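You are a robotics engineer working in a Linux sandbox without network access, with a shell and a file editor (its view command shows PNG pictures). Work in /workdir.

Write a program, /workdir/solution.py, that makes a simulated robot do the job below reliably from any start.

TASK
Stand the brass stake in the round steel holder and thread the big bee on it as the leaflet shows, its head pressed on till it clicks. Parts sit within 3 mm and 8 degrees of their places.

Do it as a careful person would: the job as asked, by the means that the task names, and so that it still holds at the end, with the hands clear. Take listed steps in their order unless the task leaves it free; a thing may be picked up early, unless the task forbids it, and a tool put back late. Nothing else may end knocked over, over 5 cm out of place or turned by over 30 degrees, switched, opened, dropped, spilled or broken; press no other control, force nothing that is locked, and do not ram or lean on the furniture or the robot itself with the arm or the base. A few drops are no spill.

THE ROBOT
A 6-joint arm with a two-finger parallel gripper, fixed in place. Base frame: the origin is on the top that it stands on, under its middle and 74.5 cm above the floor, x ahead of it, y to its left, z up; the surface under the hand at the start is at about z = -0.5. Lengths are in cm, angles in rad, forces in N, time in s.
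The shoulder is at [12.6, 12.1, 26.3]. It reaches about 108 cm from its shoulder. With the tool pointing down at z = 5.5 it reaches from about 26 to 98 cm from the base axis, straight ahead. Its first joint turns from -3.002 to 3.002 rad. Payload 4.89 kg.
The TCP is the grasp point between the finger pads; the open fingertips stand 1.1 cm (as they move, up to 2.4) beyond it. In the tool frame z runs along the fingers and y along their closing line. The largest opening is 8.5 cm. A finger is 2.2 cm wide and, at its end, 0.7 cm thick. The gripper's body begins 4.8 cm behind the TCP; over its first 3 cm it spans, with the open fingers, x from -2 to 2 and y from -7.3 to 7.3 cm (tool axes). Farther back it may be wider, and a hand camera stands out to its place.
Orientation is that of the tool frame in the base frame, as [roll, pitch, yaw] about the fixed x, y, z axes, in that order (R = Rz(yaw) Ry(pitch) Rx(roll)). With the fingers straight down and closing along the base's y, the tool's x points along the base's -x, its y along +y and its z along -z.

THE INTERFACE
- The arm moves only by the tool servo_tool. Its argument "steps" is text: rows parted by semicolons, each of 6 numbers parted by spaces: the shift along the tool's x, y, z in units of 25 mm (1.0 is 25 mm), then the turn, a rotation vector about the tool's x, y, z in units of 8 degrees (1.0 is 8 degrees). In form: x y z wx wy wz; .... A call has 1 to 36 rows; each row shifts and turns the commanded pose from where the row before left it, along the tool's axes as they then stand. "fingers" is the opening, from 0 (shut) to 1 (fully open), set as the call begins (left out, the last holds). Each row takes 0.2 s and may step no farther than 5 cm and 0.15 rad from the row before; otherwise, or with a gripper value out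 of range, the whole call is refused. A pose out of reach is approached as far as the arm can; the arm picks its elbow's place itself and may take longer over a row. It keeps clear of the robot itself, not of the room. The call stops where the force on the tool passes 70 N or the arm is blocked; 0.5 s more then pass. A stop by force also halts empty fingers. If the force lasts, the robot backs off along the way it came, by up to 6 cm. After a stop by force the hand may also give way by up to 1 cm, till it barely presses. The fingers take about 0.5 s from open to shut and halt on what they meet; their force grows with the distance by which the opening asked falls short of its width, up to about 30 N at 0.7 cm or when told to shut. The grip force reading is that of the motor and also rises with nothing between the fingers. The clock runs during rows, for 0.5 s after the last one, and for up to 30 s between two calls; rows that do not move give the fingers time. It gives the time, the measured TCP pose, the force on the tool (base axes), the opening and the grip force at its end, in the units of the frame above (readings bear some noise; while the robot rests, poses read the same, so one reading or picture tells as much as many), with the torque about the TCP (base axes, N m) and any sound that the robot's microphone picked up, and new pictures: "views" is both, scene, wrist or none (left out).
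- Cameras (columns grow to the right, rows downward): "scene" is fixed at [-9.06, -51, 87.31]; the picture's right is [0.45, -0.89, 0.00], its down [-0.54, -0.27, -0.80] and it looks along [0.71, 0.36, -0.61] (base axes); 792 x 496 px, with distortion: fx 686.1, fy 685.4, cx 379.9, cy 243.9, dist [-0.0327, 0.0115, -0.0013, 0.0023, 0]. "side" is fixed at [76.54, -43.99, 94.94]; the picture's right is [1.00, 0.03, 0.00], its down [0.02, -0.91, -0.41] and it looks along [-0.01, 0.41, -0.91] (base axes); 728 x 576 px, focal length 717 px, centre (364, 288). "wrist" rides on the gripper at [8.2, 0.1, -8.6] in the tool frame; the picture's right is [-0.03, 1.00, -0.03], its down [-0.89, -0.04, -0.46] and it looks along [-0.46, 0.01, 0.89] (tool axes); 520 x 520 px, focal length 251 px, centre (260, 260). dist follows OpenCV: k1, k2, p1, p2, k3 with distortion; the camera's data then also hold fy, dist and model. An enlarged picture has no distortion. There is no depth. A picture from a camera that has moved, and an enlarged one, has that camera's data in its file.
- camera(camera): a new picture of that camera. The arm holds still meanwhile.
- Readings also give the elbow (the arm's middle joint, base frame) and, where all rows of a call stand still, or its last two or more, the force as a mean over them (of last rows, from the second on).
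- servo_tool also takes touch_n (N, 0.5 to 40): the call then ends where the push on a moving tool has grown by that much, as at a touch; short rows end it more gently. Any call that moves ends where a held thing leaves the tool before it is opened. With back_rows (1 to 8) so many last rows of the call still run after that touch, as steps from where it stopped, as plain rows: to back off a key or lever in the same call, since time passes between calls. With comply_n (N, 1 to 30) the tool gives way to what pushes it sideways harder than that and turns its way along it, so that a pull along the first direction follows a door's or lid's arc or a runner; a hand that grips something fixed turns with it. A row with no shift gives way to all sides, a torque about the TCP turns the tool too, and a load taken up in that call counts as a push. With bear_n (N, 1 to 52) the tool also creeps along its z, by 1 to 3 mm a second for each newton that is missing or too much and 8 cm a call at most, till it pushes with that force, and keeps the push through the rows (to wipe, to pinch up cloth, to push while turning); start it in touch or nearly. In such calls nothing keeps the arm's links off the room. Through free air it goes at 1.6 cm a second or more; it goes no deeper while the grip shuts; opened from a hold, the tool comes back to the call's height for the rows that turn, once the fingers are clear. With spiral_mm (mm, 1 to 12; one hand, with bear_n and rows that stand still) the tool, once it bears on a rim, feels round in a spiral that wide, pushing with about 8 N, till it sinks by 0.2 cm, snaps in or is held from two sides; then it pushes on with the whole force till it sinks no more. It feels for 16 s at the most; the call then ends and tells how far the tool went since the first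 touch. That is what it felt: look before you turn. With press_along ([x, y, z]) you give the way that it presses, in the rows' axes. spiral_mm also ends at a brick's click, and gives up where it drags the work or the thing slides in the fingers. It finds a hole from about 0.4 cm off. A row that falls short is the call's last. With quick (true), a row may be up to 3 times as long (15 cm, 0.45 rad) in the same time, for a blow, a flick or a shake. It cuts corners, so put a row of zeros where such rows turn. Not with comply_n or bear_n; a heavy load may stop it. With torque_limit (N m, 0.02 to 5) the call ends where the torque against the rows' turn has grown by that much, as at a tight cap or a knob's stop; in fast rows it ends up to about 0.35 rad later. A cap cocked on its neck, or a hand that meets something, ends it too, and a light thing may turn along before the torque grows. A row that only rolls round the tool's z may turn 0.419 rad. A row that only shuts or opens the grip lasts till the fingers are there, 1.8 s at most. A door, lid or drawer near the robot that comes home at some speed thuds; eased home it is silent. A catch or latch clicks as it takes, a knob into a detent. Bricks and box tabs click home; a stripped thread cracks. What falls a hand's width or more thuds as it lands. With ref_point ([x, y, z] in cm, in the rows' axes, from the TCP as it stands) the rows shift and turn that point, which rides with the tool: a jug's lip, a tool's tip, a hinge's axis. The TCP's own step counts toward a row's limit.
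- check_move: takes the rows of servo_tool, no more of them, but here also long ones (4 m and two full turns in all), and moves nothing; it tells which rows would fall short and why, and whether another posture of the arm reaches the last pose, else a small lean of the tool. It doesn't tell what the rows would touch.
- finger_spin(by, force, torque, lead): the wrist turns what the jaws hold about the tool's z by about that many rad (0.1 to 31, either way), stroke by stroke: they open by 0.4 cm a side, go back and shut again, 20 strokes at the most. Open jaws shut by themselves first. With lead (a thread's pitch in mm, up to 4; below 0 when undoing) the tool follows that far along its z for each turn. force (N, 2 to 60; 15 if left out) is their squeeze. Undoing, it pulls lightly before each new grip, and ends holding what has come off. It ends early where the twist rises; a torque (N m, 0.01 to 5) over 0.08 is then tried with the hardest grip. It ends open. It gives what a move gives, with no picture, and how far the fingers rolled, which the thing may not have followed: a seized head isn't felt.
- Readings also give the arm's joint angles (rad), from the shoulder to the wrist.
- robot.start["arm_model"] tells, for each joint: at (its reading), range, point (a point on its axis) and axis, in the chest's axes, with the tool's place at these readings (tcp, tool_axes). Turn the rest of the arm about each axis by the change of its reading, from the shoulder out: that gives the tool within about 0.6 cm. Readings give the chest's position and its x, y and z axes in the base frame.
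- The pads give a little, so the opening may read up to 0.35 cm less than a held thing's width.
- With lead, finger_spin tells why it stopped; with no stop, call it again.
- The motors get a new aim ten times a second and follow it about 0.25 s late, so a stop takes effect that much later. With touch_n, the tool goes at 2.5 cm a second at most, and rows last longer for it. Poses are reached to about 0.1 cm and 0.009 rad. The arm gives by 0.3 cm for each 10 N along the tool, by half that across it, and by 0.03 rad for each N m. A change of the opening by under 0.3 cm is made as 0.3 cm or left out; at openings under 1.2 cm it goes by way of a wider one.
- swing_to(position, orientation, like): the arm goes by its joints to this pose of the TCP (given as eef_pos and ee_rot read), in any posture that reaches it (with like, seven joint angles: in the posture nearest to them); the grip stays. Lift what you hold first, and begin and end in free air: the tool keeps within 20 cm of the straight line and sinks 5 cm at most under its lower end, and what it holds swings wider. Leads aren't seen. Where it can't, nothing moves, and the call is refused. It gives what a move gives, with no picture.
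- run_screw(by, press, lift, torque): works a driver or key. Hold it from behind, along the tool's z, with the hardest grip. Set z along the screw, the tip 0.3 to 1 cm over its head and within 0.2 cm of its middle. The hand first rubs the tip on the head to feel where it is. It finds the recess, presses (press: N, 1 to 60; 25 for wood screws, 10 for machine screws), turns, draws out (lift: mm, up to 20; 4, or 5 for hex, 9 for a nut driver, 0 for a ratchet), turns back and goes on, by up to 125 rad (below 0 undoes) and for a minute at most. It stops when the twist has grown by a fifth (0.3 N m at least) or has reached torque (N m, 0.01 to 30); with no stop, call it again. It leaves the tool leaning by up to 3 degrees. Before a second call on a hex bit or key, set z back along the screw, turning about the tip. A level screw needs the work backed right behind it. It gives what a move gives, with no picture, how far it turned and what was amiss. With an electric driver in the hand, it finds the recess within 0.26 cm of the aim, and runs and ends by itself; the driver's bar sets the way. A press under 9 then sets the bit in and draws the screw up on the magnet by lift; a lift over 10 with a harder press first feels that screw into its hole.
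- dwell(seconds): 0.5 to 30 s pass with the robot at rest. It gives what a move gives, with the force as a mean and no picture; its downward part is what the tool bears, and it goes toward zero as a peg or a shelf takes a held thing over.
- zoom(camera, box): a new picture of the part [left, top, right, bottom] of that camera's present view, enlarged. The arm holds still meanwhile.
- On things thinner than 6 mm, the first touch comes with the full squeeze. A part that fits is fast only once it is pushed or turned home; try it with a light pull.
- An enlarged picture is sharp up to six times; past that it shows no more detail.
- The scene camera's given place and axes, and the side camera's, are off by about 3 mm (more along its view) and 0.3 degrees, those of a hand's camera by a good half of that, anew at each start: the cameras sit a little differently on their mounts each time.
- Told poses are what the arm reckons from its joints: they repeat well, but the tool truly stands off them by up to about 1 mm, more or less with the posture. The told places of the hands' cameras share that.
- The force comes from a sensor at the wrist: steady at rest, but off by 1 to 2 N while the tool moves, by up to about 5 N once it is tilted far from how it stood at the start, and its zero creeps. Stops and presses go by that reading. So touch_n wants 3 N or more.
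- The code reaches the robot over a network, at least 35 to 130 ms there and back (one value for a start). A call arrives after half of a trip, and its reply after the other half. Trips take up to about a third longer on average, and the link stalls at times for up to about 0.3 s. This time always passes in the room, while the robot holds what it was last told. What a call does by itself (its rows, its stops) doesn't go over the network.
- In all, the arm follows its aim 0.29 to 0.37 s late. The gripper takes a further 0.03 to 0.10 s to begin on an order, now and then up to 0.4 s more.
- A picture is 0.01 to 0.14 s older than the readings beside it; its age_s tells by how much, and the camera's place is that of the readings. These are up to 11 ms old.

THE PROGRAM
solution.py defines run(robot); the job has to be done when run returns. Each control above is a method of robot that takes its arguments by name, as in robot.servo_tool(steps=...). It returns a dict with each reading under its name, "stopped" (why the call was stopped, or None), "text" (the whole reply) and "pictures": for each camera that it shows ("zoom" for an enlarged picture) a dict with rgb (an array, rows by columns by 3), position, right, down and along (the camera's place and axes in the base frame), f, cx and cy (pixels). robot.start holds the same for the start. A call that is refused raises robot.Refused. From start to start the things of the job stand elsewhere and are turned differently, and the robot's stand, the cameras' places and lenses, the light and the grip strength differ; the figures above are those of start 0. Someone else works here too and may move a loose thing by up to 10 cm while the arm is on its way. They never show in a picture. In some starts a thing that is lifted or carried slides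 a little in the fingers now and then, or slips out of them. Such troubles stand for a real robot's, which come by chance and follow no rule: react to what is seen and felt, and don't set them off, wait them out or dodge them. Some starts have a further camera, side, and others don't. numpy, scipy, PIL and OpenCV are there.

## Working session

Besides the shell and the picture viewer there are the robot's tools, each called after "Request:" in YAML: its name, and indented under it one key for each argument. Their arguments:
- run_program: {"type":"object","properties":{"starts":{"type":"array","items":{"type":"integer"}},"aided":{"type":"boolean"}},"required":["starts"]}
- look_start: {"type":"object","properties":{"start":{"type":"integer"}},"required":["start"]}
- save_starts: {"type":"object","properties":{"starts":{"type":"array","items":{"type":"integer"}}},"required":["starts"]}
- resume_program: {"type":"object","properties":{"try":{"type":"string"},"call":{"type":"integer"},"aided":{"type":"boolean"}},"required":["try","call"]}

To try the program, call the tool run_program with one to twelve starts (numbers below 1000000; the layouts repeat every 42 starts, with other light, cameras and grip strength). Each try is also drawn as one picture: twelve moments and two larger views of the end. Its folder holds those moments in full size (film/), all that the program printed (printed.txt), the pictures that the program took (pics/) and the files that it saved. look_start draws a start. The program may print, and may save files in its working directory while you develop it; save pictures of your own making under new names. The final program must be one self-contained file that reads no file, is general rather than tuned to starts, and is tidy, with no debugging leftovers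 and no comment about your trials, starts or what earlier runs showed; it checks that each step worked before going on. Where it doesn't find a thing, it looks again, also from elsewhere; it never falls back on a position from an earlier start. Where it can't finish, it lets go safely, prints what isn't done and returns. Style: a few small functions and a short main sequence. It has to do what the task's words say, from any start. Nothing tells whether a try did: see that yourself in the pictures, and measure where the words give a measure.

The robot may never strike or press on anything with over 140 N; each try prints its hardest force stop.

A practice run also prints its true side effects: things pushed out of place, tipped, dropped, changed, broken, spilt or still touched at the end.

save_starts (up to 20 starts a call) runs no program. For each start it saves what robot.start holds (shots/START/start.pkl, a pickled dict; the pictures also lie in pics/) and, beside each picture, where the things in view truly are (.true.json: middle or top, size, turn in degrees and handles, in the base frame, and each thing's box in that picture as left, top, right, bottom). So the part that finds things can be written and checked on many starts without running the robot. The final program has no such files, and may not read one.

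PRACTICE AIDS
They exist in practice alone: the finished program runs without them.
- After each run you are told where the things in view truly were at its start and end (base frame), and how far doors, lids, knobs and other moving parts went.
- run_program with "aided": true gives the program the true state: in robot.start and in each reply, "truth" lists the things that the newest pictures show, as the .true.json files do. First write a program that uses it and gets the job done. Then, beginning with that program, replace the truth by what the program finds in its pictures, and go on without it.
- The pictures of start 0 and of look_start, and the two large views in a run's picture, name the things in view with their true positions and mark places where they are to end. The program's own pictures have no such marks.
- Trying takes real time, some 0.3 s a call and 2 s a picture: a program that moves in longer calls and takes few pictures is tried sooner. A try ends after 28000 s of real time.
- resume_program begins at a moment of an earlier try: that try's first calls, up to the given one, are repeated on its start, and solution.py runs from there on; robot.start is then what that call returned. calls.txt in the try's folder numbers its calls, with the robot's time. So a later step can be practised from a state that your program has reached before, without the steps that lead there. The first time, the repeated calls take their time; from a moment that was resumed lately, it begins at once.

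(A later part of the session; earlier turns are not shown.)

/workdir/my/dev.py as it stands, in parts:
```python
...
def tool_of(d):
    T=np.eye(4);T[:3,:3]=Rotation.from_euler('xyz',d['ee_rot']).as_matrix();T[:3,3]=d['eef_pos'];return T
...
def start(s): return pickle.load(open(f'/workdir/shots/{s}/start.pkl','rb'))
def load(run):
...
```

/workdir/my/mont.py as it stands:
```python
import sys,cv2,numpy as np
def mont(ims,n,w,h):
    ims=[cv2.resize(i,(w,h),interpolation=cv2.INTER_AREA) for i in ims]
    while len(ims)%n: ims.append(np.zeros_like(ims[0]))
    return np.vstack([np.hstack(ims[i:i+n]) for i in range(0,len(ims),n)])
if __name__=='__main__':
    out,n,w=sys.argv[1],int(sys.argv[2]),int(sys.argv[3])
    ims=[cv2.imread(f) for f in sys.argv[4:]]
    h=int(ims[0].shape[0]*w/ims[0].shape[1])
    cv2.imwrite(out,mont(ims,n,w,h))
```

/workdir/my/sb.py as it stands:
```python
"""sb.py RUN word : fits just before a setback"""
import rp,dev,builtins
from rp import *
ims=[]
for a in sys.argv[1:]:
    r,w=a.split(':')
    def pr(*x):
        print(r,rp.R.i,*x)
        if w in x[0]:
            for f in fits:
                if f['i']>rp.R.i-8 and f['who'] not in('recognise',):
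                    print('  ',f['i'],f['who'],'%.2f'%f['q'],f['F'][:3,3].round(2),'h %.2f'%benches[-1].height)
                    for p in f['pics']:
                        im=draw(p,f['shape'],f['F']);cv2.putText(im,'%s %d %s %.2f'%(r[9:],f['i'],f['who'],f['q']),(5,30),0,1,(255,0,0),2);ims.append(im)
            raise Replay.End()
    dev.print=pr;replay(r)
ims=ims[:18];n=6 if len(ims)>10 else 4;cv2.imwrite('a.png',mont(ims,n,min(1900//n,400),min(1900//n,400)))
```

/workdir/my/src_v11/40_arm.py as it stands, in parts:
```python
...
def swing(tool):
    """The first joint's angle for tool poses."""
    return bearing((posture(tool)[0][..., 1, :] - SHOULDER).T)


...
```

```bash
cd /workdir/my; cat > t1.py <<'EOF'
from dev import *
import re
L=load('053_start4231')
for n,k,r in L:
    if n=='servo_tool': print(k['steps'].count(';')+1,r['eef_pos'],re.findall(r'joint angles: .*',r['text']),'%.3f'%swing(tool_of(r)),re.findall(r'elbow: .*',r['text']),re.findall(r'\(row.*',r['text']))
print()
for p in sorted(glob.glob('/workdir/runs/0*/rec.pkl')):
    L=pickle.load(open(p,'rb'))
    if '4231' in p: continue
    for i,(n,k,r) in enumerate(L):
        if "robot's body" in r['text']: print(p[14:-8],i,re.findall(r'joint angles: .*',r['text']),re.findall(r'elbow: .*',r['text']),re.findall(r'short.*',r['text']))
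print()
for s in (2,21,25,31,34,35,36,38,50001): r=start(s);print(s,re.findall(r'joint angles: .*',r['text']),re.findall(r'elbow: .*',r['text']))
EOF
python t1.py; python sb.py 053_start999999:"does not go" 2>&1 | tail -n 60 | cut -c1-200
```

```text
3 [28.84, -25.95, 31.02] ['joint angles: [-1.246, -0.384, 0.0, 2.225, 1.841, 1.571, -1.246]'] -1.247 ['elbow: [1.6, 15.3, 65.7]'] []
13 [8.85, -34.41, 31.0] ['joint angles: [-1.883, -0.384, 0.0, 2.225, 1.841, 1.574, -1.248]'] -1.884 ['elbow: [11.59, 14.9, 65.69]'] ["(row 12: the arm would meet the robot's body; short by 2.2 cm and 0.07 rad)"]
5 [9.4, -34.41, 30.98] ['joint angles: [-1.868, -0.382, 0.0, 2.225, 1.843, 1.574, -1.232]'] -1.868 ['elbow: [11.3, 14.88, 65.7]'] []
12 [9.0, -36.93, 31.03] ['joint angles: [-1.866, -0.323, 0.0, 2.194, 1.894, 1.562, -1.089]'] -1.866 ['elbow: [10.59, 12.7, 66.59]'] ["(row 2: the arm would meet the robot's body; short by 2.4 cm and 0.122 rad)"]
2 [9.0, -36.92, 31.03] ['joint angles: [-1.866, -0.323, 0.0, 2.194, 1.894, 1.562, -1.091]'] -1.867 ['elbow: [10.59, 12.7, 66.59]'] []
13 [9.01, -36.92, 31.02] ['joint angles: [-1.866, -0.323, 0.0, 2.194, 1.894, 1.562, -1.091]'] -1.866 ['elbow: [10.59, 12.7, 66.59]'] []
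5 [9.01, -36.92, 31.03] ['joint angles: [-1.866, -0.323, 0.0, 2.194, 1.894, 1.562, -1.091]'] -1.866 ['elbow: [10.59, 12.7, 66.59]'] []
11 [9.0, -36.92, 31.03] ['joint angles: [-1.866, -0.323, 0.0, 2.194, 1.894, 1.562, -1.091]'] -1.867 ['elbow: [10.59, 12.7, 66.59]'] ["(row 1: the arm would meet the robot's body; short by 1.5 cm and 0.14 rad)"]
2 [9.0, -36.92, 31.03] ['joint angles: [-1.866, -0.323, 0.0, 2.194, 1.894, 1.562, -1.091]'] -1.867 ['elbow: [10.59, 12.7, 66.59]'] []
13 [9.0, -36.92, 31.03] ['joint angles: [-1.866, -0.323, 0.0, 2.194, 1.894, 1.562, -1.091]'] -1.867 ['elbow: [10.59, 12.7, 66.59]'] []
5 [9.0, -36.92, 31.03] ['joint angles: [-1.866, -0.323, 0.0, 2.194, 1.894, 1.562, -1.091]'] -1.867 ['elbow: [10.59, 12.7, 66.59]'] []
11 [8.98, -37.21, 31.03] ['joint angles: [-1.864, -0.316, 0.0, 2.189, 1.897, 1.562, -1.08]'] -1.865 ['elbow: [10.5, 12.4, 66.69]'] ["(row 1: the arm would meet the robot's body; short by 2.8 cm and 0.122 rad)"]
5 [8.98, -37.21, 31.03] ['joint angles: [-1.864, -0.316, 0.0, 2.19, 1.897, 1.562, -1.08]'] -1.865 ['elbow: [10.5, 12.4, 66.69]'] []

020_start50001 3 ['joint angles: [-2.094, 0.784, 0.0, 1.0, 1.785, 1.573, -2.094]'] ['elbow: [-8.39, -26.31, 56.4]'] ['short by 1.9 cm and 0.0 rad)']
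020_start50001 4 ['joint angles: [-2.094, 0.784, 0.0, 1.0, 1.785, 1.573, -2.094]'] ['elbow: [-8.39, -26.31, 56.4]'] ['short by 3.9 cm and 0.105 rad)']
020_start50001 12 ['joint angles: [-2.094, 0.784, 0.0, 1.0, 1.785, 1.573, -2.094]'] ['elbow: [-8.39, -26.31, 56.4]'] ['short by 1.1 cm and 0.0 rad)']
020_start50001 13 ['joint angles: [-2.094, 0.784, 0.0, 1.0, 1.785, 1.573, -2.094]'] ['elbow: [-8.39, -26.31, 56.4]'] ['short by 3.8 cm and 0.122 rad)']
020_start50001 18 ['joint angles: [-2.094, 0.784, 0.0, 1.0, 1.785, 1.573, -2.094]'] ['elbow: [-8.39, -26.31, 56.4]'] ['short by 1.1 cm and 0.0 rad)']
020_start50001 367 ['joint angles: [-1.95, 0.531, 0.0, 1.203, 1.328, 1.354, 0.834]'] ['elbow: [-1.3, -20.18, 63.0]'] ['short by 0.0 cm and 0.14 rad)']
020_start50001 369 ['joint angles: [-1.95, 0.531, 0.0, 1.203, 1.328, 1.356, 0.834]'] ['elbow: [-1.3, -20.18, 63.0]'] ['short by 3.1 cm and 0.14 rad)']
020_start50001 370 ['joint angles: [-1.95, 0.531, 0.0, 1.203, 1.328, 1.356, 0.833]'] ['elbow: [-1.3, -20.18, 63.0]'] ['short by 3.5 cm and 0.14 rad)']
021_start20 45 ['joint angles: [-0.017, 0.738, 0.0, 1.314, 2.032, 2.786, -1.546]'] ['elbow: [34.61, 0.2, 57.69]'] ['short by 0.6 cm and 0.122 rad)']
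021_start20 54 ['joint angles: [0.059, 0.726, 0.0, 1.299, 1.897, 2.916, -1.114]'] ['elbow: [34.09, 2.39, 58.11]'] ['short by 0.5 cm and 0.07 rad)']
023_start31 51 ['joint angles: [-1.991, 0.632, 0.0, 1.093, 1.58, 1.189, 1.082]'] ['elbow: [-3.59, -23.19, 60.6]'] ['short by 0.1 cm and 0.087 rad)']
023_start31 54 ['joint angles: [-1.993, 0.635, 0.0, 1.086, 1.567, 1.183, 1.059]'] ['elbow: [-3.7, -23.31, 60.5]'] ['short by 0.1 cm and 0.122 rad)']
023_start31 56 ['joint angles: [-1.993, 0.635, 0.0, 1.091, 1.576, 1.187, 1.038]'] ['elbow: [-3.7, -23.31, 60.5]'] ['short by 0.9 cm and 0.105 rad)']
023_start31 57 ['joint angles: [-1.995, 0.634, 0.0, 1.098, 1.583, 1.18, 1.026]'] ['elbow: [-3.71, -23.19, 60.59]'] ['short by 1.2 cm and 0.122 rad)']
023_start31 62 ['joint angles: [-1.995, 0.634, 0.0, 1.098, 1.583, 1.18, 1.026]'] ['elbow: [-3.71, -23.19, 60.59]'] ['short by 2.4 cm and 0.14 rad)']
023_start31 74 ['joint angles: [-1.995, 0.634, 0.0, 1.098, 1.583, 1.18, 1.026]'] ['elbow: [-3.71, -23.19, 60.59]'] ['short by 1.0 cm and 0.14 rad)']
023_start31 144 ['joint angles: [-1.962, 0.284, 0.0, 2.075, 2.358, 1.571, -0.035]'] ['elbow: [2.09, -11.28, 67.11]'] ['short by 1.9 cm and 0.0 rad)']
023_start31 146 ['joint angles: [-1.962, 0.283, 0.0, 2.075, 2.358, 1.571, -0.035]'] ['elbow: [2.1, -11.21, 67.12]'] ['short by 3.4 cm and 0.0 rad)']
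023_start31 147 ['joint angles: [-1.962, 0.283, 0.0, 2.075, 2.358, 1.571, -0.035]'] ['elbow: [2.1, -11.21, 67.12]'] ['short by 3.4 cm and 0.0 rad)']
023_start31 216 ['joint angles: [-1.957, 0.265, 0.0, 1.861, 1.953, 1.58, -0.035]'] ['elbow: [2.41, -10.61, 67.28]'] ['short by 1.1 cm and 0.0 rad)']
023_start31 218 ['joint angles: [-1.957, 0.265, 0.0, 1.861, 1.955, 1.578, -0.035]'] ['elbow: [2.41, -10.61, 67.28]'] ['short by 4.0 cm and 0.0 rad)']
023_start31 219 ['joint angles: [-1.957, 0.267, 0.0, 1.862, 1.957, 1.578, -0.035]'] ['elbow: [2.41, -10.7, 67.28]'] ['short by 3.8 cm and 0.0 rad)']
023_start31 246 ['joint angles: [-1.96, 0.284, 0.0, 2.07, 2.358, 1.571, -0.042]'] ['elbow: [2.08, -11.3, 67.1]'] ['short by 2.0 cm and 0.0 rad)']
023_start31 248 ['joint angles: [-1.96, 0.284, 0.0, 2.072, 2.36, 1.571, -0.042]'] ['elbow: [2.08, -11.3, 67.1]'] ['short by 3.4 cm and 0.0 rad)']
023_start31 249 ['joint angles: [-1.96, 0.284, 0.0, 2.072, 2.36, 1.571, -0.042]'] ['elbow: [2.08, -11.3, 67.1]'] ['short by 3.4 cm and 0.0 rad)']
023_start31 254 ['joint angles: [-1.944, -0.094, 0.0, 2.047, 2.054, 1.525, -0.328]'] ['elbow: [8.11, 3.5, 68.59]'] ['short by 1.9 cm and 0.105 rad)']
023_start31 282 ['joint angles: [-1.96, 0.284, 0.0, 2.072, 2.354, 1.576, -0.044]'] ['elbow: [2.1, -11.3, 67.1]'] ['short by 1.9 cm and 0.0 rad)']
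023_start31 284 ['joint angles: [-1.96, 0.283, 0.0, 2.072, 2.354, 1.574, -0.044]'] ['elbow: [2.1, -11.3, 67.1]'] ['short by 3.4 cm and 0.0 rad)']
023_start31 285 ['joint angles: [-1.96, 0.283, 0.0, 2.072, 2.354, 1.574, -0.044]'] ['elbow: [2.1, -11.3, 67.1]'] ['short by 3.4 cm and 0.0 rad)']
023_start31 310 ['joint angles: [-1.958, 0.264, 0.0, 1.871, 1.963, 1.576, -0.035]'] ['elbow: [2.5, -10.5, 67.31]'] ['short by 0.9 cm and 0.0 rad)']
023_start31 312 ['joint angles: [-1.957, 0.262, 0.0, 1.871, 1.963, 1.576, -0.035]'] ['elbow: [2.5, -10.5, 67.31]'] ['short by 3.9 cm and 0.0 rad)']
023_start31 313 ['joint angles: [-1.957, 0.262, 0.0, 1.871, 1.963, 1.576, -0.035]'] ['elbow: [2.5, -10.5, 67.31]'] ['short by 3.8 cm and 0.0 rad)']
023_start31 340 ['joint angles: [-1.96, 0.288, 0.0, 2.075, 2.358, 1.567, -0.037]'] ['elbow: [2.1, -11.41, 67.09]'] ['short by 1.7 cm and 0.0 rad)']
023_start31 342 ['joint angles: [-1.96, 0.286, 0.0, 2.075, 2.358, 1.567, -0.037]'] ['elbow: [2.1, -11.41, 67.09]'] ['short by 3.3 cm and 0.0 rad)']
023_start31 343 ['joint angles: [-1.96, 0.286, 0.0, 2.075, 2.358, 1.567, -0.037]'] ['elbow: [2.1, -11.41, 67.09]'] ['short by 3.4 cm and 0.0 rad)']
023_start31 348 ['joint angles: [-1.944, -0.096, 0.0, 2.047, 2.047, 1.527, -0.332]'] ['elbow: [8.1, 3.6, 68.6]'] ['short by 1.9 cm and 0.122 rad)']
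023_start31 376 ['joint angles: [-1.96, 0.283, 0.0, 2.07, 2.347, 1.573, -0.037]'] ['elbow: [2.09, -11.2, 67.12]'] ['short by 1.9 cm and 0.0 rad)']
023_start31 378 ['joint angles: [-1.96, 0.283, 0.0, 2.07, 2.347, 1.573, -0.037]'] ['elbow: [2.18, -11.2, 67.09]'] ['short by 3.4 cm and 0.0 rad)']
023_start31 379 ['joint angles: [-1.96, 0.283, 0.0, 2.07, 2.347, 1.573, -0.037]'] ['elbow: [2.18, -11.2, 67.09]'] ['short by 3.4 cm and 0.0 rad)']
023_start31 404 ['joint angles: [-1.955, 0.265, 0.0, 1.862, 1.958, 1.578, -0.037]'] ['elbow: [2.5, -10.6, 67.3]'] ['short by 1.1 cm and 0.0 rad)']
023_start31 406 ['joint angles: [-1.955, 0.265, 0.0, 1.862, 1.958, 1.578, -0.037]'] ['elbow: [2.5, -10.6, 67.3]'] ['short by 4.0 cm and 0.0 rad)']
023_start31 407 ['joint angles: [-1.955, 0.265, 0.0, 1.862, 1.958, 1.578, -0.037]'] ['elbow: [2.5, -10.6, 67.3]'] ['short by 3.9 cm and 0.0 rad)']
023_start34 3 ['joint angles: [-2.176, 0.843, 0.0, 0.386, 1.23, 1.571, -2.176]'] ['elbow: [-11.5, -26.5, 54.61]'] ['short by 0.9 cm and 0.0 rad)']
023_start34 4 ['joint angles: [-2.176, 0.843, 0.0, 0.386, 1.23, 1.571, -2.176]'] ['elbow: [-11.5, -26.5, 54.61]'] ['short by 3.9 cm and 0.105 rad)']
023_start34 12 ['joint angles: [-2.176, 0.843, 0.0, 0.386, 1.23, 1.571, -2.176]'] ['elbow: [-11.5, -26.5, 54.61]'] ['short by 0.9 cm and 0.0 rad)']
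023_start34 13 ['joint angles: [-2.176, 0.843, 0.0, 0.386, 1.23, 1.571, -2.176]'] ['elbow: [-11.5, -26.5, 54.61]'] ['short by 3.9 cm and 0.122 rad)']
023_start34 21 ['joint angles: [-2.176, 0.843, 0.0, 0.386, 1.23, 1.571, -2.176]'] ['elbow: [-11.5, -26.5, 54.61]'] ['short by 0.9 cm and 0.0 rad)']
023_start34 22 ['joint angles: [-2.175, 0.841, 0.0, 0.391, 1.232, 1.571, -2.175]'] ['elbow: [-11.39, -26.5, 54.59]'] ['short by 3.7 cm and 0.105 rad)']
023_start34 26 ['joint angles: [-2.175, 0.841, 0.0, 0.391, 1.232, 1.571, -2.175]'] ['elbow: [-11.39, -26.5, 54.59]'] ['short by 0.9 cm and 0.0 rad)']
023_start34 27 ['joint angles: [-2.175, 0.841, 0.0, 0.391, 1.232, 1.571, -2.175]'] ['elbow: [-11.39, -26.5, 54.59]'] ['short by 3.9 cm and 0.087 rad)']
023_start34 29 ['joint angles: [-2.175, 0.841, 0.0, 0.391, 1.232, 1.571, -2.175]'] ['elbow: [-11.39, -26.5, 54.59]'] ['short by 0.9 cm and 0.0 rad)']
023_start34 30 ['joint angles: [-2.175, 0.841, 0.0, 0.391, 1.232, 1.571, -2.175]'] ['elbow: [-11.39, -26.5, 54.59]'] ['short by 3.8 cm and 0.087 rad)']
023_start34 49 ['joint angles: [-2.175, 0.841, 0.0, 0.391, 1.232, 1.571, -2.175]'] ['elbow: [-11.39, -26.5, 54.59]'] ['short by 0.9 cm and 0.0 rad)']
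023_start34 50 ['joint angles: [-2.175, 0.841, 0.0, 0.393, 1.232, 1.571, -2.171]'] ['elbow: [-11.39, -26.5, 54.59]'] ['short by 3.8 cm and 0.14 rad)']
023_start34 52 ['joint angles: [-2.175, 0.841, 0.0, 0.393, 1.232, 1.571, -2.171]'] ['elbow: [-11.39, -26.5, 54.59]'] ['short by 3.9 cm and 0.105 rad)']
023_start34 53 ['joint angles: [-2.175, 0.841, 0.0, 0.393, 1.232, 1.571, -2.171]'] ['elbow: [-11.39, -26.5, 54.59]'] ['short by 3.8 cm and 0.105 rad)']
023_start34 56 ['joint angles: [-2.175, 0.841, 0.0, 0.393, 1.234, 1.571, -2.171]'] ['elbow: [-11.39, -26.5, 54.59]'] ['short by 0.8 cm and 0.0 rad)']
023_start34 57 ['joint angles: [-2.175, 0.841, 0.0, 0.393, 1.234, 1.571, -2.171]'] ['elbow: [-11.39, -26.5, 54.59]'] ['short by 0.8 cm and 0.0 rad)']
023_start34 58 ['joint angles: [-2.175, 0.841, 0.0, 0.393, 1.234, 1.571, -2.171]'] ['elbow: [-11.4, -26.5, 54.7]'] ['short by 3.7 cm and 0.105 rad)']
023_start34 66 ['joint angles: [-2.175, 0.841, 0.0, 0.393, 1.234, 1.571, -2.171]'] ['elbow: [-11.4, -26.5, 54.7]'] ['short by 0.8 cm and 0.0 rad)']
023_start34 67 ['joint angles: [-2.175, 0.841, 0.0, 0.393, 1.234, 1.571, -2.171]'] ['elbow: [-11.4, -26.5, 54.7]'] ['short by 3.8 cm and 0.122 rad)']
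023_start34 75 ['joint angles: [-2.175, 0.841, 0.0, 0.393, 1.234, 1.571, -2.171]'] ['elbow: [-11.4, -26.5, 54.7]'] ['short by 0.8 cm and 0.0 rad)']
023_start34 76 ['joint angles: [-2.175, 0.841, 0.0, 0.393, 1.234, 1.571, -2.171]'] ['elbow: [-11.4, -26.5, 54.7]'] ['short by 3.9 cm and 0.14 rad)']
023_start34 80 ['joint angles: [-2.175, 0.841, 0.0, 0.393, 1.234, 1.571, -2.171]'] ['elbow: [-11.4, -26.5, 54.7]'] ['short by 0.8 cm and 0.0 rad)']
023_start34 81 ['joint angles: [-2.175, 0.841, 0.0, 0.393, 1.234, 1.571, -2.171]'] ['elbow: [-11.4, -26.5, 54.7]'] ['short by 4.0 cm and 0.105 rad)']
023_start34 83 ['joint angles: [-2.175, 0.841, 0.0, 0.393, 1.234, 1.571, -2.171]'] ['elbow: [-11.4, -26.5, 54.7]'] ['short by 0.8 cm and 0.0 rad)']
023_start34 84 ['joint angles: [-2.175, 0.841, 0.0, 0.393, 1.234, 1.571, -2.171]'] ['elbow: [-11.4, -26.5, 54.7]'] ['short by 3.8 cm and 0.14 rad)']
023_start34 86 ['joint angles: [-2.175, 0.841, 0.0, 0.393, 1.234, 1.571, -2.171]'] ['elbow: [-11.4, -26.5, 54.7]'] ['short by 3.9 cm and 0.105 rad)']
023_start34 87 ['joint angles: [-2.175, 0.841, 0.0, 0.393, 1.234, 1.571, -2.171]'] ['elbow: [-11.4, -26.5, 54.7]'] ['short by 3.8 cm and 0.105 rad)']
023_start34 90 ['joint angles: [-2.175, 0.841, 0.0, 0.394, 1.234, 1.571, -2.171]'] ['elbow: [-11.4, -26.5, 54.7]'] ['short by 0.8 cm and 0.0 rad)']
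023_start34 91 ['joint angles: [-2.175, 0.841, 0.0, 0.394, 1.234, 1.571, -2.171]'] ['elbow: [-11.4, -26.5, 54.7]'] ['short by 0.8 cm and 0.0 rad)']
023_start34 92 ['joint angles: [-2.175, 0.84, 0.0, 0.394, 1.234, 1.571, -2.171]'] ['elbow: [-11.4, -26.5, 54.7]'] ['short by 3.8 cm and 0.105 rad)']
023_start34 97 ['joint angles: [-2.175, 0.84, 0.0, 0.394, 1.234, 1.571, -2.171]'] ['elbow: [-11.4, -26.5, 54.7]'] ['short by 0.8 cm and 0.0 rad)']
023_start34 98 ['joint angles: [-2.175, 0.84, 0.0, 0.394, 1.234, 1.571, -2.171]'] ['elbow: [-11.4, -26.5, 54.7]'] ['short by 3.8 cm and 0.105 rad)']
023_start34 106 ['joint angles: [-2.175, 0.84, 0.0, 0.394, 1.234, 1.571, -2.171]'] ['elbow: [-11.4, -26.5, 54.7]'] ['short by 0.8 cm and 0.0 rad)']
023_start34 107 ['joint angles: [-2.175, 0.84, 0.0, 0.394, 1.234, 1.571, -2.171]'] ['elbow: [-11.4, -26.5, 54.7]'] ['short by 3.8 cm and 0.105 rad)']
023_start34 111 ['joint angles: [-2.175, 0.84, 0.0, 0.394, 1.234, 1.571, -2.171]'] ['elbow: [-11.4, -26.5, 54.7]'] ['short by 0.8 cm and 0.0 rad)']
023_start34 112 ['joint angles: [-2.175, 0.84, 0.0, 0.394, 1.234, 1.571, -2.171]'] ['elbow: [-11.4, -26.5, 54.7]'] ['short by 3.9 cm and 0.087 rad)']
023_start34 114 ['joint angles: [-2.175, 0.84, 0.0, 0.394, 1.234, 1.571, -2.171]'] ['elbow: [-11.4, -26.5, 54.7]'] ['short by 0.8 cm and 0.0 rad)']
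023_start34 115 ['joint angles: [-2.175, 0.84, 0.0, 0.394, 1.234, 1.571, -2.171]'] ['elbow: [-11.4, -26.5, 54.7]'] ['short by 3.8 cm and 0.122 rad)']
023_start34 117 ['joint angles: [-2.175, 0.84, 0.0, 0.394, 1.234, 1.571, -2.171]'] ['elbow: [-11.4, -26.5, 54.7]'] ['short by 0.8 cm and 0.0 rad)']
023_start34 118 ['joint angles: [-2.175, 0.84, 0.0, 0.394, 1.234, 1.571, -2.171]'] ['elbow: [-11.4, -26.5, 54.7]'] ['short by 3.7 cm and 0.14 rad)']
023_start34 120 ['joint angles: [-2.175, 0.84, 0.0, 0.394, 1.234, 1.571, -2.171]'] ['elbow: [-11.4, -26.5, 54.7]'] ['short by 0.8 cm and 0.0 rad)']
023_start34 121 ['joint angles: [-2.175, 0.84, 0.0, 0.394, 1.234, 1.571, -2.171]'] ['elbow: [-11.4, -26.5, 54.7]'] ['short by 3.3 cm and 0.14 rad)']
023_start34 123 ['joint angles: [-2.175, 0.84, 0.0, 0.394, 1.234, 1.571, -2.171]'] ['elbow: [-11.4, -26.5, 54.7]'] ['short by 0.8 cm and 0.0 rad)']
023_start34 124 ['joint angles: [-2.175, 0.84, 0.0, 0.394, 1.234, 1.571, -2.171]'] ['elbow: [-11.4, -26.5, 54.7]'] ['short by 3.7 cm and 0.122 rad)']
023_start34 126 ['joint angles: [-2.175, 0.84, 0.0, 0.394, 1.234, 1.571, -2.171]'] ['elbow: [-11.4, -26.5, 54.7]'] ['short by 0.8 cm and 0.0 rad)']
023_start34 127 ['joint angles: [-2.175, 0.84, 0.0, 0.394, 1.234, 1.571, -2.171]'] ['elbow: [-11.4, -26.5, 54.7]'] ['short by 3.7 cm and 0.14 rad)']
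023_start34 129 ['joint angles: [-2.175, 0.84, 0.0, 0.394, 1.234, 1.571, -2.171]'] ['elbow: [-11.4, -26.5, 54.7]'] ['short by 3.9 cm and 0.105 rad)']
023_start34 130 ['joint angles: [-2.175, 0.84, 0.0, 0.394, 1.234, 1.571, -2.171]'] ['elbow: [-11.4, -26.5, 54.7]'] ['short by 3.8 cm and 0.105 rad)']
023_start34 133 ['joint angles: [-2.175, 0.843, 0.0, 0.389, 1.23, 1.571, -2.171]'] ['elbow: [-11.4, -26.49, 54.6]'] ['short by 0.8 cm and 0.0 rad)']
023_start34 134 ['joint angles: [-2.175, 0.843, 0.0, 0.389, 1.23, 1.571, -2.171]'] ['elbow: [-11.4, -26.49, 54.6]'] ['short by 0.8 cm and 0.0 rad)']
023_start34 135 ['joint angles: [-2.175, 0.841, 0.0, 0.389, 1.23, 1.571, -2.171]'] ['elbow: [-11.4, -26.49, 54.6]'] ['short by 3.9 cm and 0.105 rad)']
023_start34 142 ['joint angles: [-2.175, 0.841, 0.0, 0.389, 1.23, 1.571, -2.171]'] ['elbow: [-11.4, -26.49, 54.6]'] ['short by 0.8 cm and 0.0 rad)']
023_start34 143 ['joint angles: [-2.175, 0.841, 0.0, 0.389, 1.23, 1.571, -2.171]'] ['elbow: [-11.4, -26.49, 54.6]'] ['short by 3.9 cm and 0.122 rad)']
023_start34 151 ['joint angles: [-2.175, 0.841, 0.0, 0.389, 1.23, 1.571, -2.171]'] ['elbow: [-11.4, -26.49, 54.6]'] ['short by 0.8 cm and 0.0 rad)']
023_start34 152 ['joint angles: [-2.175, 0.841, 0.0, 0.389, 1.23, 1.571, -2.171]'] ['elbow: [-11.4, -26.49, 54.6]'] ['short by 3.8 cm and 0.122 rad)']
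023_start34 156 ['joint angles: [-2.175, 0.841, 0.0, 0.389, 1.23, 1.571, -2.171]'] ['elbow: [-11.4, -26.49, 54.6]'] ['short by 0.8 cm and 0.0 rad)']
023_start34 157 ['joint angles: [-2.175, 0.841, 0.0, 0.389, 1.23, 1.571, -2.171]'] ['elbow: [-11.4, -26.49, 54.6]'] ['short by 3.9 cm and 0.087 rad)']
023_start34 159 ['joint angles: [-2.175, 0.841, 0.0, 0.389, 1.23, 1.571, -2.171]'] ['elbow: [-11.4, -26.49, 54.6]'] ['short by 0.8 cm and 0.0 rad)']
023_start34 160 ['joint angles: [-2.175, 0.841, 0.0, 0.389, 1.23, 1.571, -2.171]'] ['elbow: [-11.4, -26.49, 54.6]'] ['short by 3.7 cm and 0.122 rad)']
023_start34 162 ['joint angles: [-2.175, 0.841, 0.0, 0.389, 1.23, 1.571, -2.171]'] ['elbow: [-11.4, -26.49, 54.6]'] ['short by 0.8 cm and 0.0 rad)']
023_start34 163 ['joint angles: [-2.175, 0.841, 0.0, 0.389, 1.23, 1.571, -2.171]'] ['elbow: [-11.4, -26.49, 54.6]'] ['short by 3.8 cm and 0.14 rad)']
023_start34 165 ['joint angles: [-2.175, 0.841, 0.0, 0.389, 1.23, 1.571, -2.171]'] ['elbow: [-11.4, -26.49, 54.6]'] ['short by 3.9 cm and 0.105 rad)']
023_start34 166 ['joint angles: [-2.175, 0.841, 0.0, 0.389, 1.23, 1.571, -2.171]'] ['elbow: [-11.4, -26.49, 54.6]'] ['short by 3.8 cm and 0.105 rad)']
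023_start34 169 ['joint angles: [-2.175, 0.841, 0.0, 0.389, 1.23, 1.571, -2.171]'] ['elbow: [-11.4, -26.49, 54.6]'] ['short by 0.8 cm and 0.0 rad)']
023_start34 170 ['joint angles: [-2.175, 0.841, 0.0, 0.389, 1.23, 1.571, -2.171]'] ['elbow: [-11.4, -26.49, 54.6]'] ['short by 0.8 cm and 0.0 rad)']
023_start34 171 ['joint angles: [-2.175, 0.841, 0.0, 0.389, 1.23, 1.571, -2.171]'] ['elbow: [-11.4, -26.49, 54.6]'] ['short by 3.7 cm and 0.105 rad)']
023_start34 180 ['joint angles: [-2.175, 0.841, 0.0, 0.389, 1.23, 1.571, -2.171]'] ['elbow: [-11.4, -26.49, 54.6]'] ['short by 0.8 cm and 0.0 rad)']
023_start34 181 ['joint angles: [-2.175, 0.841, 0.0, 0.389, 1.23, 1.571, -2.171]'] ['elbow: [-11.4, -26.49, 54.6]'] ['short by 3.8 cm and 0.122 rad)']
023_start34 189 ['joint angles: [-2.175, 0.841, 0.0, 0.389, 1.23, 1.571, -2.171]'] ['elbow: [-11.4, -26.49, 54.6]'] ['short by 0.8 cm and 0.0 rad)']
023_start34 190 ['joint angles: [-2.175, 0.841, 0.0, 0.389, 1.23, 1.571, -2.171]'] ['elbow: [-11.4, -26.49, 54.6]'] ['short by 3.9 cm and 0.14 rad)']
023_start34 194 ['joint angles: [-2.175, 0.841, 0.0, 0.389, 1.23, 1.571, -2.171]'] ['elbow: [-11.4, -26.49, 54.6]'] ['short by 0.8 cm and 0.0 rad)']
023_start34 195 ['joint angles: [-2.175, 0.841, 0.0, 0.389, 1.23, 1.571, -2.171]'] ['elbow: [-11.4, -26.49, 54.6]'] ['short by 4.0 cm and 0.105 rad)']
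023_start34 197 ['joint angles: [-2.175, 0.841, 0.0, 0.389, 1.23, 1.571, -2.171]'] ['elbow: [-11.4, -26.49, 54.6]'] ['short by 0.8 cm and 0.0 rad)']
023_start34 198 ['joint angles: [-2.175, 0.841, 0.0, 0.389, 1.23, 1.571, -2.171]'] ['elbow: [-11.4, -26.49, 54.6]'] ['short by 3.7 cm and 0.122 rad)']
023_start34 200 ['joint angles: [-2.175, 0.841, 0.0, 0.389, 1.23, 1.571, -2.171]'] ['elbow: [-11.4, -26.49, 54.6]'] ['short by 0.8 cm and 0.0 rad)']
023_start34 201 ['joint angles: [-2.175, 0.841, 0.0, 0.389, 1.23, 1.571, -2.171]'] ['elbow: [-11.4, -26.49, 54.6]'] ['short by 3.8 cm and 0.14 rad)']
023_start34 203 ['joint angles: [-2.175, 0.841, 0.0, 0.389, 1.23, 1.571, -2.171]'] ['elbow: [-11.4, -26.49, 54.6]'] ['short by 3.9 cm and 0.105 rad)']
023_start34 204 ['joint angles: [-2.175, 0.841, 0.0, 0.389, 1.23, 1.571, -2.171]'] ['elbow: [-11.4, -26.49, 54.6]'] ['short by 3.8 cm and 0.105 rad)']
023_start34 207 ['joint angles: [-2.175, 0.841, 0.0, 0.391, 1.23, 1.571, -2.171]'] ['elbow: [-11.4, -26.49, 54.6]'] ['short by 0.8 cm and 0.0 rad)']
023_start34 208 ['joint angles: [-2.175, 0.841, 0.0, 0.391, 1.23, 1.571, -2.171]'] ['elbow: [-11.4, -26.49, 54.6]'] ['short by 0.8 cm and 0.0 rad)']
023_start34 209 ['joint angles: [-2.175, 0.841, 0.0, 0.391, 1.23, 1.571, -2.171]'] ['elbow: [-11.4, -26.49, 54.6]'] ['short by 3.8 cm and 0.105 rad)']
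023_start34 214 ['joint angles: [-2.175, 0.841, 0.0, 0.391, 1.23, 1.571, -2.171]'] ['elbow: [-11.4, -26.49, 54.6]'] ['short by 0.8 cm and 0.0 rad)']
023_start34 215 ['joint angles: [-2.175, 0.841, 0.0, 0.391, 1.23, 1.571, -2.171]'] ['elbow: [-11.4, -26.49, 54.6]'] ['short by 3.8 cm and 0.105 rad)']
023_start34 223 ['joint angles: [-2.175, 0.841, 0.0, 0.391, 1.23, 1.571, -2.171]'] ['elbow: [-11.4, -26.49, 54.6]'] ['short by 0.8 cm and 0.0 rad)']
023_start34 224 ['joint angles: [-2.175, 0.841, 0.0, 0.391, 1.23, 1.571, -2.171]'] ['elbow: [-11.4, -26.49, 54.6]'] ['short by 3.8 cm and 0.105 rad)']
023_start34 228 ['joint angles: [-2.175, 0.841, 0.0, 0.391, 1.23, 1.571, -2.171]'] ['elbow: [-11.4, -26.49, 54.6]'] ['short by 0.8 cm and 0.0 rad)']
023_start34 229 ['joint angles: [-2.175, 0.841, 0.0, 0.391, 1.23, 1.571, -2.171]'] ['elbow: [-11.4, -26.49, 54.6]'] ['short by 3.9 cm and 0.087 rad)']
023_start34 231 ['joint angles: [-2.175, 0.841, 0.0, 0.391, 1.23, 1.571, -2.171]'] ['elbow: [-11.4, -26.49, 54.6]'] ['short by 0.8 cm and 0.0 rad)']
023_start34 232 ['joint angles: [-2.175, 0.841, 0.0, 0.391, 1.232, 1.571, -2.171]'] ['elbow: [-11.4, -26.49, 54.6]'] ['short by 3.7 cm and 0.122 rad)']
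023_start34 234 ['joint angles: [-2.175, 0.841, 0.0, 0.391, 1.232, 1.571, -2.171]'] ['elbow: [-11.4, -26.49, 54.6]'] ['short by 0.8 cm and 0.0 rad)']
023_start34 235 ['joint angles: [-2.175, 0.841, 0.0, 0.391, 1.232, 1.571, -2.171]'] ['elbow: [-11.4, -26.49, 54.6]'] ['short by 3.8 cm and 0.14 rad)']
023_start34 237 ['joint angles: [-2.175, 0.841, 0.0, 0.391, 1.232, 1.571, -2.171]'] ['elbow: [-11.4, -26.49, 54.6]'] ['short by 0.8 cm and 0.0 rad)']
023_start34 238 ['joint angles: [-2.175, 0.841, 0.0, 0.391, 1.232, 1.571, -2.171]'] ['elbow: [-11.4, -26.49, 54.6]'] ['short by 3.7 cm and 0.122 rad)']
023_start34 240 ['joint angles: [-2.175, 0.841, 0.0, 0.391, 1.232, 1.571, -2.171]'] ['elbow: [-11.4, -26.49, 54.6]'] ['short by 0.8 cm and 0.0 rad)']
023_start34 241 ['joint angles: [-2.175, 0.841, 0.0, 0.391, 1.232, 1.571, -2.171]'] ['elbow: [-11.4, -26.49, 54.6]'] ['short by 3.8 cm and 0.14 rad)']
023_start34 243 ['joint angles: [-2.175, 0.841, 0.0, 0.391, 1.232, 1.571, -2.171]'] ['elbow: [-11.4, -26.49, 54.6]'] ['short by 3.9 cm and 0.105 rad)']
023_start34 244 ['joint angles: [-2.175, 0.841, 0.0, 0.391, 1.232, 1.571, -2.171]'] ['elbow: [-11.4, -26.49, 54.6]'] ['short by 3.8 cm and 0.105 rad)']
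023_start34 247 ['joint angles: [-2.175, 0.841, 0.0, 0.391, 1.232, 1.571, -2.171]'] ['elbow: [-11.4, -26.49, 54.6]'] ['short by 0.8 cm and 0.0 rad)']
023_start34 248 ['joint angles: [-2.175, 0.841, 0.0, 0.391, 1.232, 1.571, -2.171]'] ['elbow: [-11.4, -26.49, 54.6]'] ['short by 0.8 cm and 0.0 rad)']
023_start34 249 ['joint angles: [-2.175, 0.841, 0.0, 0.391, 1.232, 1.571, -2.171]'] ['elbow: [-11.4, -26.49, 54.6]'] ['short by 3.9 cm and 0.105 rad)']
023_start34 255 ['joint angles: [-2.175, 0.841, 0.0, 0.391, 1.232, 1.571, -2.171]'] ['elbow: [-11.4, -26.49, 54.6]'] ['short by 0.8 cm and 0.0 rad)']
023_start34 256 ['joint angles: [-2.175, 0.841, 0.0, 0.391, 1.232, 1.571, -2.171]'] ['elbow: [-11.4, -26.49, 54.6]'] ['short by 3.9 cm and 0.122 rad)']
023_start34 264 ['joint angles: [-2.175, 0.841, 0.0, 0.391, 1.232, 1.571, -2.171]'] ['elbow: [-11.4, -26.49, 54.6]'] ['short by 0.8 cm and 0.0 rad)']
023_start34 265 ['joint angles: [-2.175, 0.841, 0.0, 0.391, 1.232, 1.571, -2.171]'] ['elbow: [-11.4, -26.49, 54.6]'] ['short by 3.8 cm and 0.122 rad)']
023_start34 269 ['joint angles: [-2.175, 0.841, 0.0, 0.391, 1.232, 1.571, -2.171]'] ['elbow: [-11.4, -26.49, 54.6]'] ['short by 0.8 cm and 0.0 rad)']
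023_start34 270 ['joint angles: [-2.175, 0.841, 0.0, 0.391, 1.232, 1.571, -2.171]'] ['elbow: [-11.4, -26.49, 54.6]'] ['short by 3.9 cm and 0.087 rad)']
023_start34 272 ['joint angles: [-2.175, 0.841, 0.0, 0.391, 1.232, 1.571, -2.171]'] ['elbow: [-11.4, -26.49, 54.6]'] ['short by 0.8 cm and 0.0 rad)']
023_start34 273 ['joint angles: [-2.175, 0.841, 0.0, 0.393, 1.232, 1.571, -2.171]'] ['elbow: [-11.4, -26.49, 54.6]'] ['short by 3.7 cm and 0.122 rad)']
023_start34 275 ['joint angles: [-2.175, 0.841, 0.0, 0.393, 1.232, 1.571, -2.171]'] ['elbow: [-11.4, -26.49, 54.6]'] ['short by 0.8 cm and 0.0 rad)']
023_start34 276 ['joint angles: [-2.175, 0.841, 0.0, 0.393, 1.232, 1.571, -2.171]'] ['elbow: [-11.4, -26.49, 54.6]'] ['short by 3.8 cm and 0.14 rad)']
023_start34 278 ['joint angles: [-2.175, 0.841, 0.0, 0.393, 1.232, 1.571, -2.171]'] ['elbow: [-11.4, -26.49, 54.6]'] ['short by 3.9 cm and 0.105 rad)']
023_start34 279 ['joint angles: [-2.175, 0.841, 0.0, 0.393, 1.232, 1.571, -2.171]'] ['elbow: [-11.4, -26.49, 54.6]'] ['short by 3.8 cm and 0.105 rad)']
023_start34 282 ['joint angles: [-2.175, 0.841, 0.0, 0.393, 1.232, 1.571, -2.171]'] ['elbow: [-11.4, -26.49, 54.6]'] ['short by 0.8 cm and 0.0 rad)']
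045_start244 3 ['joint angles: [-2.091, 0.78, 0.0, 0.995, 1.777, 1.571, -2.093]'] ['elbow: [-8.18, -26.29, 56.5]'] ['short by 0.9 cm and 0.0 rad)']

2 ['joint angles: [-1.881, 0.312, 0.0, 1.543, 1.857, 1.571, -1.883]'] ['elbow: [2.7, -12.6, 66.8]']
21 ['joint angles: [-1.991, 0.199, 0.0, 1.723, 1.92, 1.573, -1.99]'] ['elbow: [3.19, -7.89, 67.99]']
25 ['joint angles: [-1.899, -0.059, 0.0, 2.009, 1.948, 1.571, -1.899]'] ['elbow: [7.5, 2.21, 68.72]']
31 ['joint angles: [-1.974, 0.236, 0.0, 1.557, 1.792, 1.571, -1.972]'] ['elbow: [2.79, -9.4, 67.61]']
34 ['joint angles: [-2.175, 0.85, 0.0, 0.375, 1.225, 1.571, -2.175]'] ['elbow: [-11.6, -26.69, 54.39]']
35 ['joint angles: [-2.0, 0.164, 0.0, 1.62, 1.784, 1.571, -2.0]'] ['elbow: [3.69, -6.61, 68.19]']
36 ['joint angles: [-1.93, -0.056, 0.0, 2.082, 2.028, 1.571, -1.932]'] ['elbow: [7.51, 1.99, 68.7]']
38 ['joint angles: [1.953, 0.096, 0.0, 1.78, 1.878, 1.571, 1.953]'] ['elbow: [3.81, 3.51, 68.61]']
50001 ['joint angles: [-2.096, 0.792, 0.0, 1.023, 1.817, 1.573, -2.094]'] ['elbow: [-8.59, -26.62, 56.11]']
053_start999999 46 Setback: the head slipped out of the fingers.
053_start999999 153 Setback: the stake does not go into its place.
   148 look_again 0.69 [ 24.61 -97.67   1.3 ] h -0.38
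   150 sight_held 0.75 [ 24.69 -98.5   21.77] h -0.38
   150 sight_held 0.69 [ 24.76 -98.91  21.87] h -0.38
   150 sight_held 0.75 [ 24.7  -98.56  21.76] h -0.38
   150 sight_held 0.75 [ 24.69 -98.48  21.74] h -0.38
   150 sight_held 0.74 [ 24.83 -99.34  21.66] h -0.38
replay ended 
```

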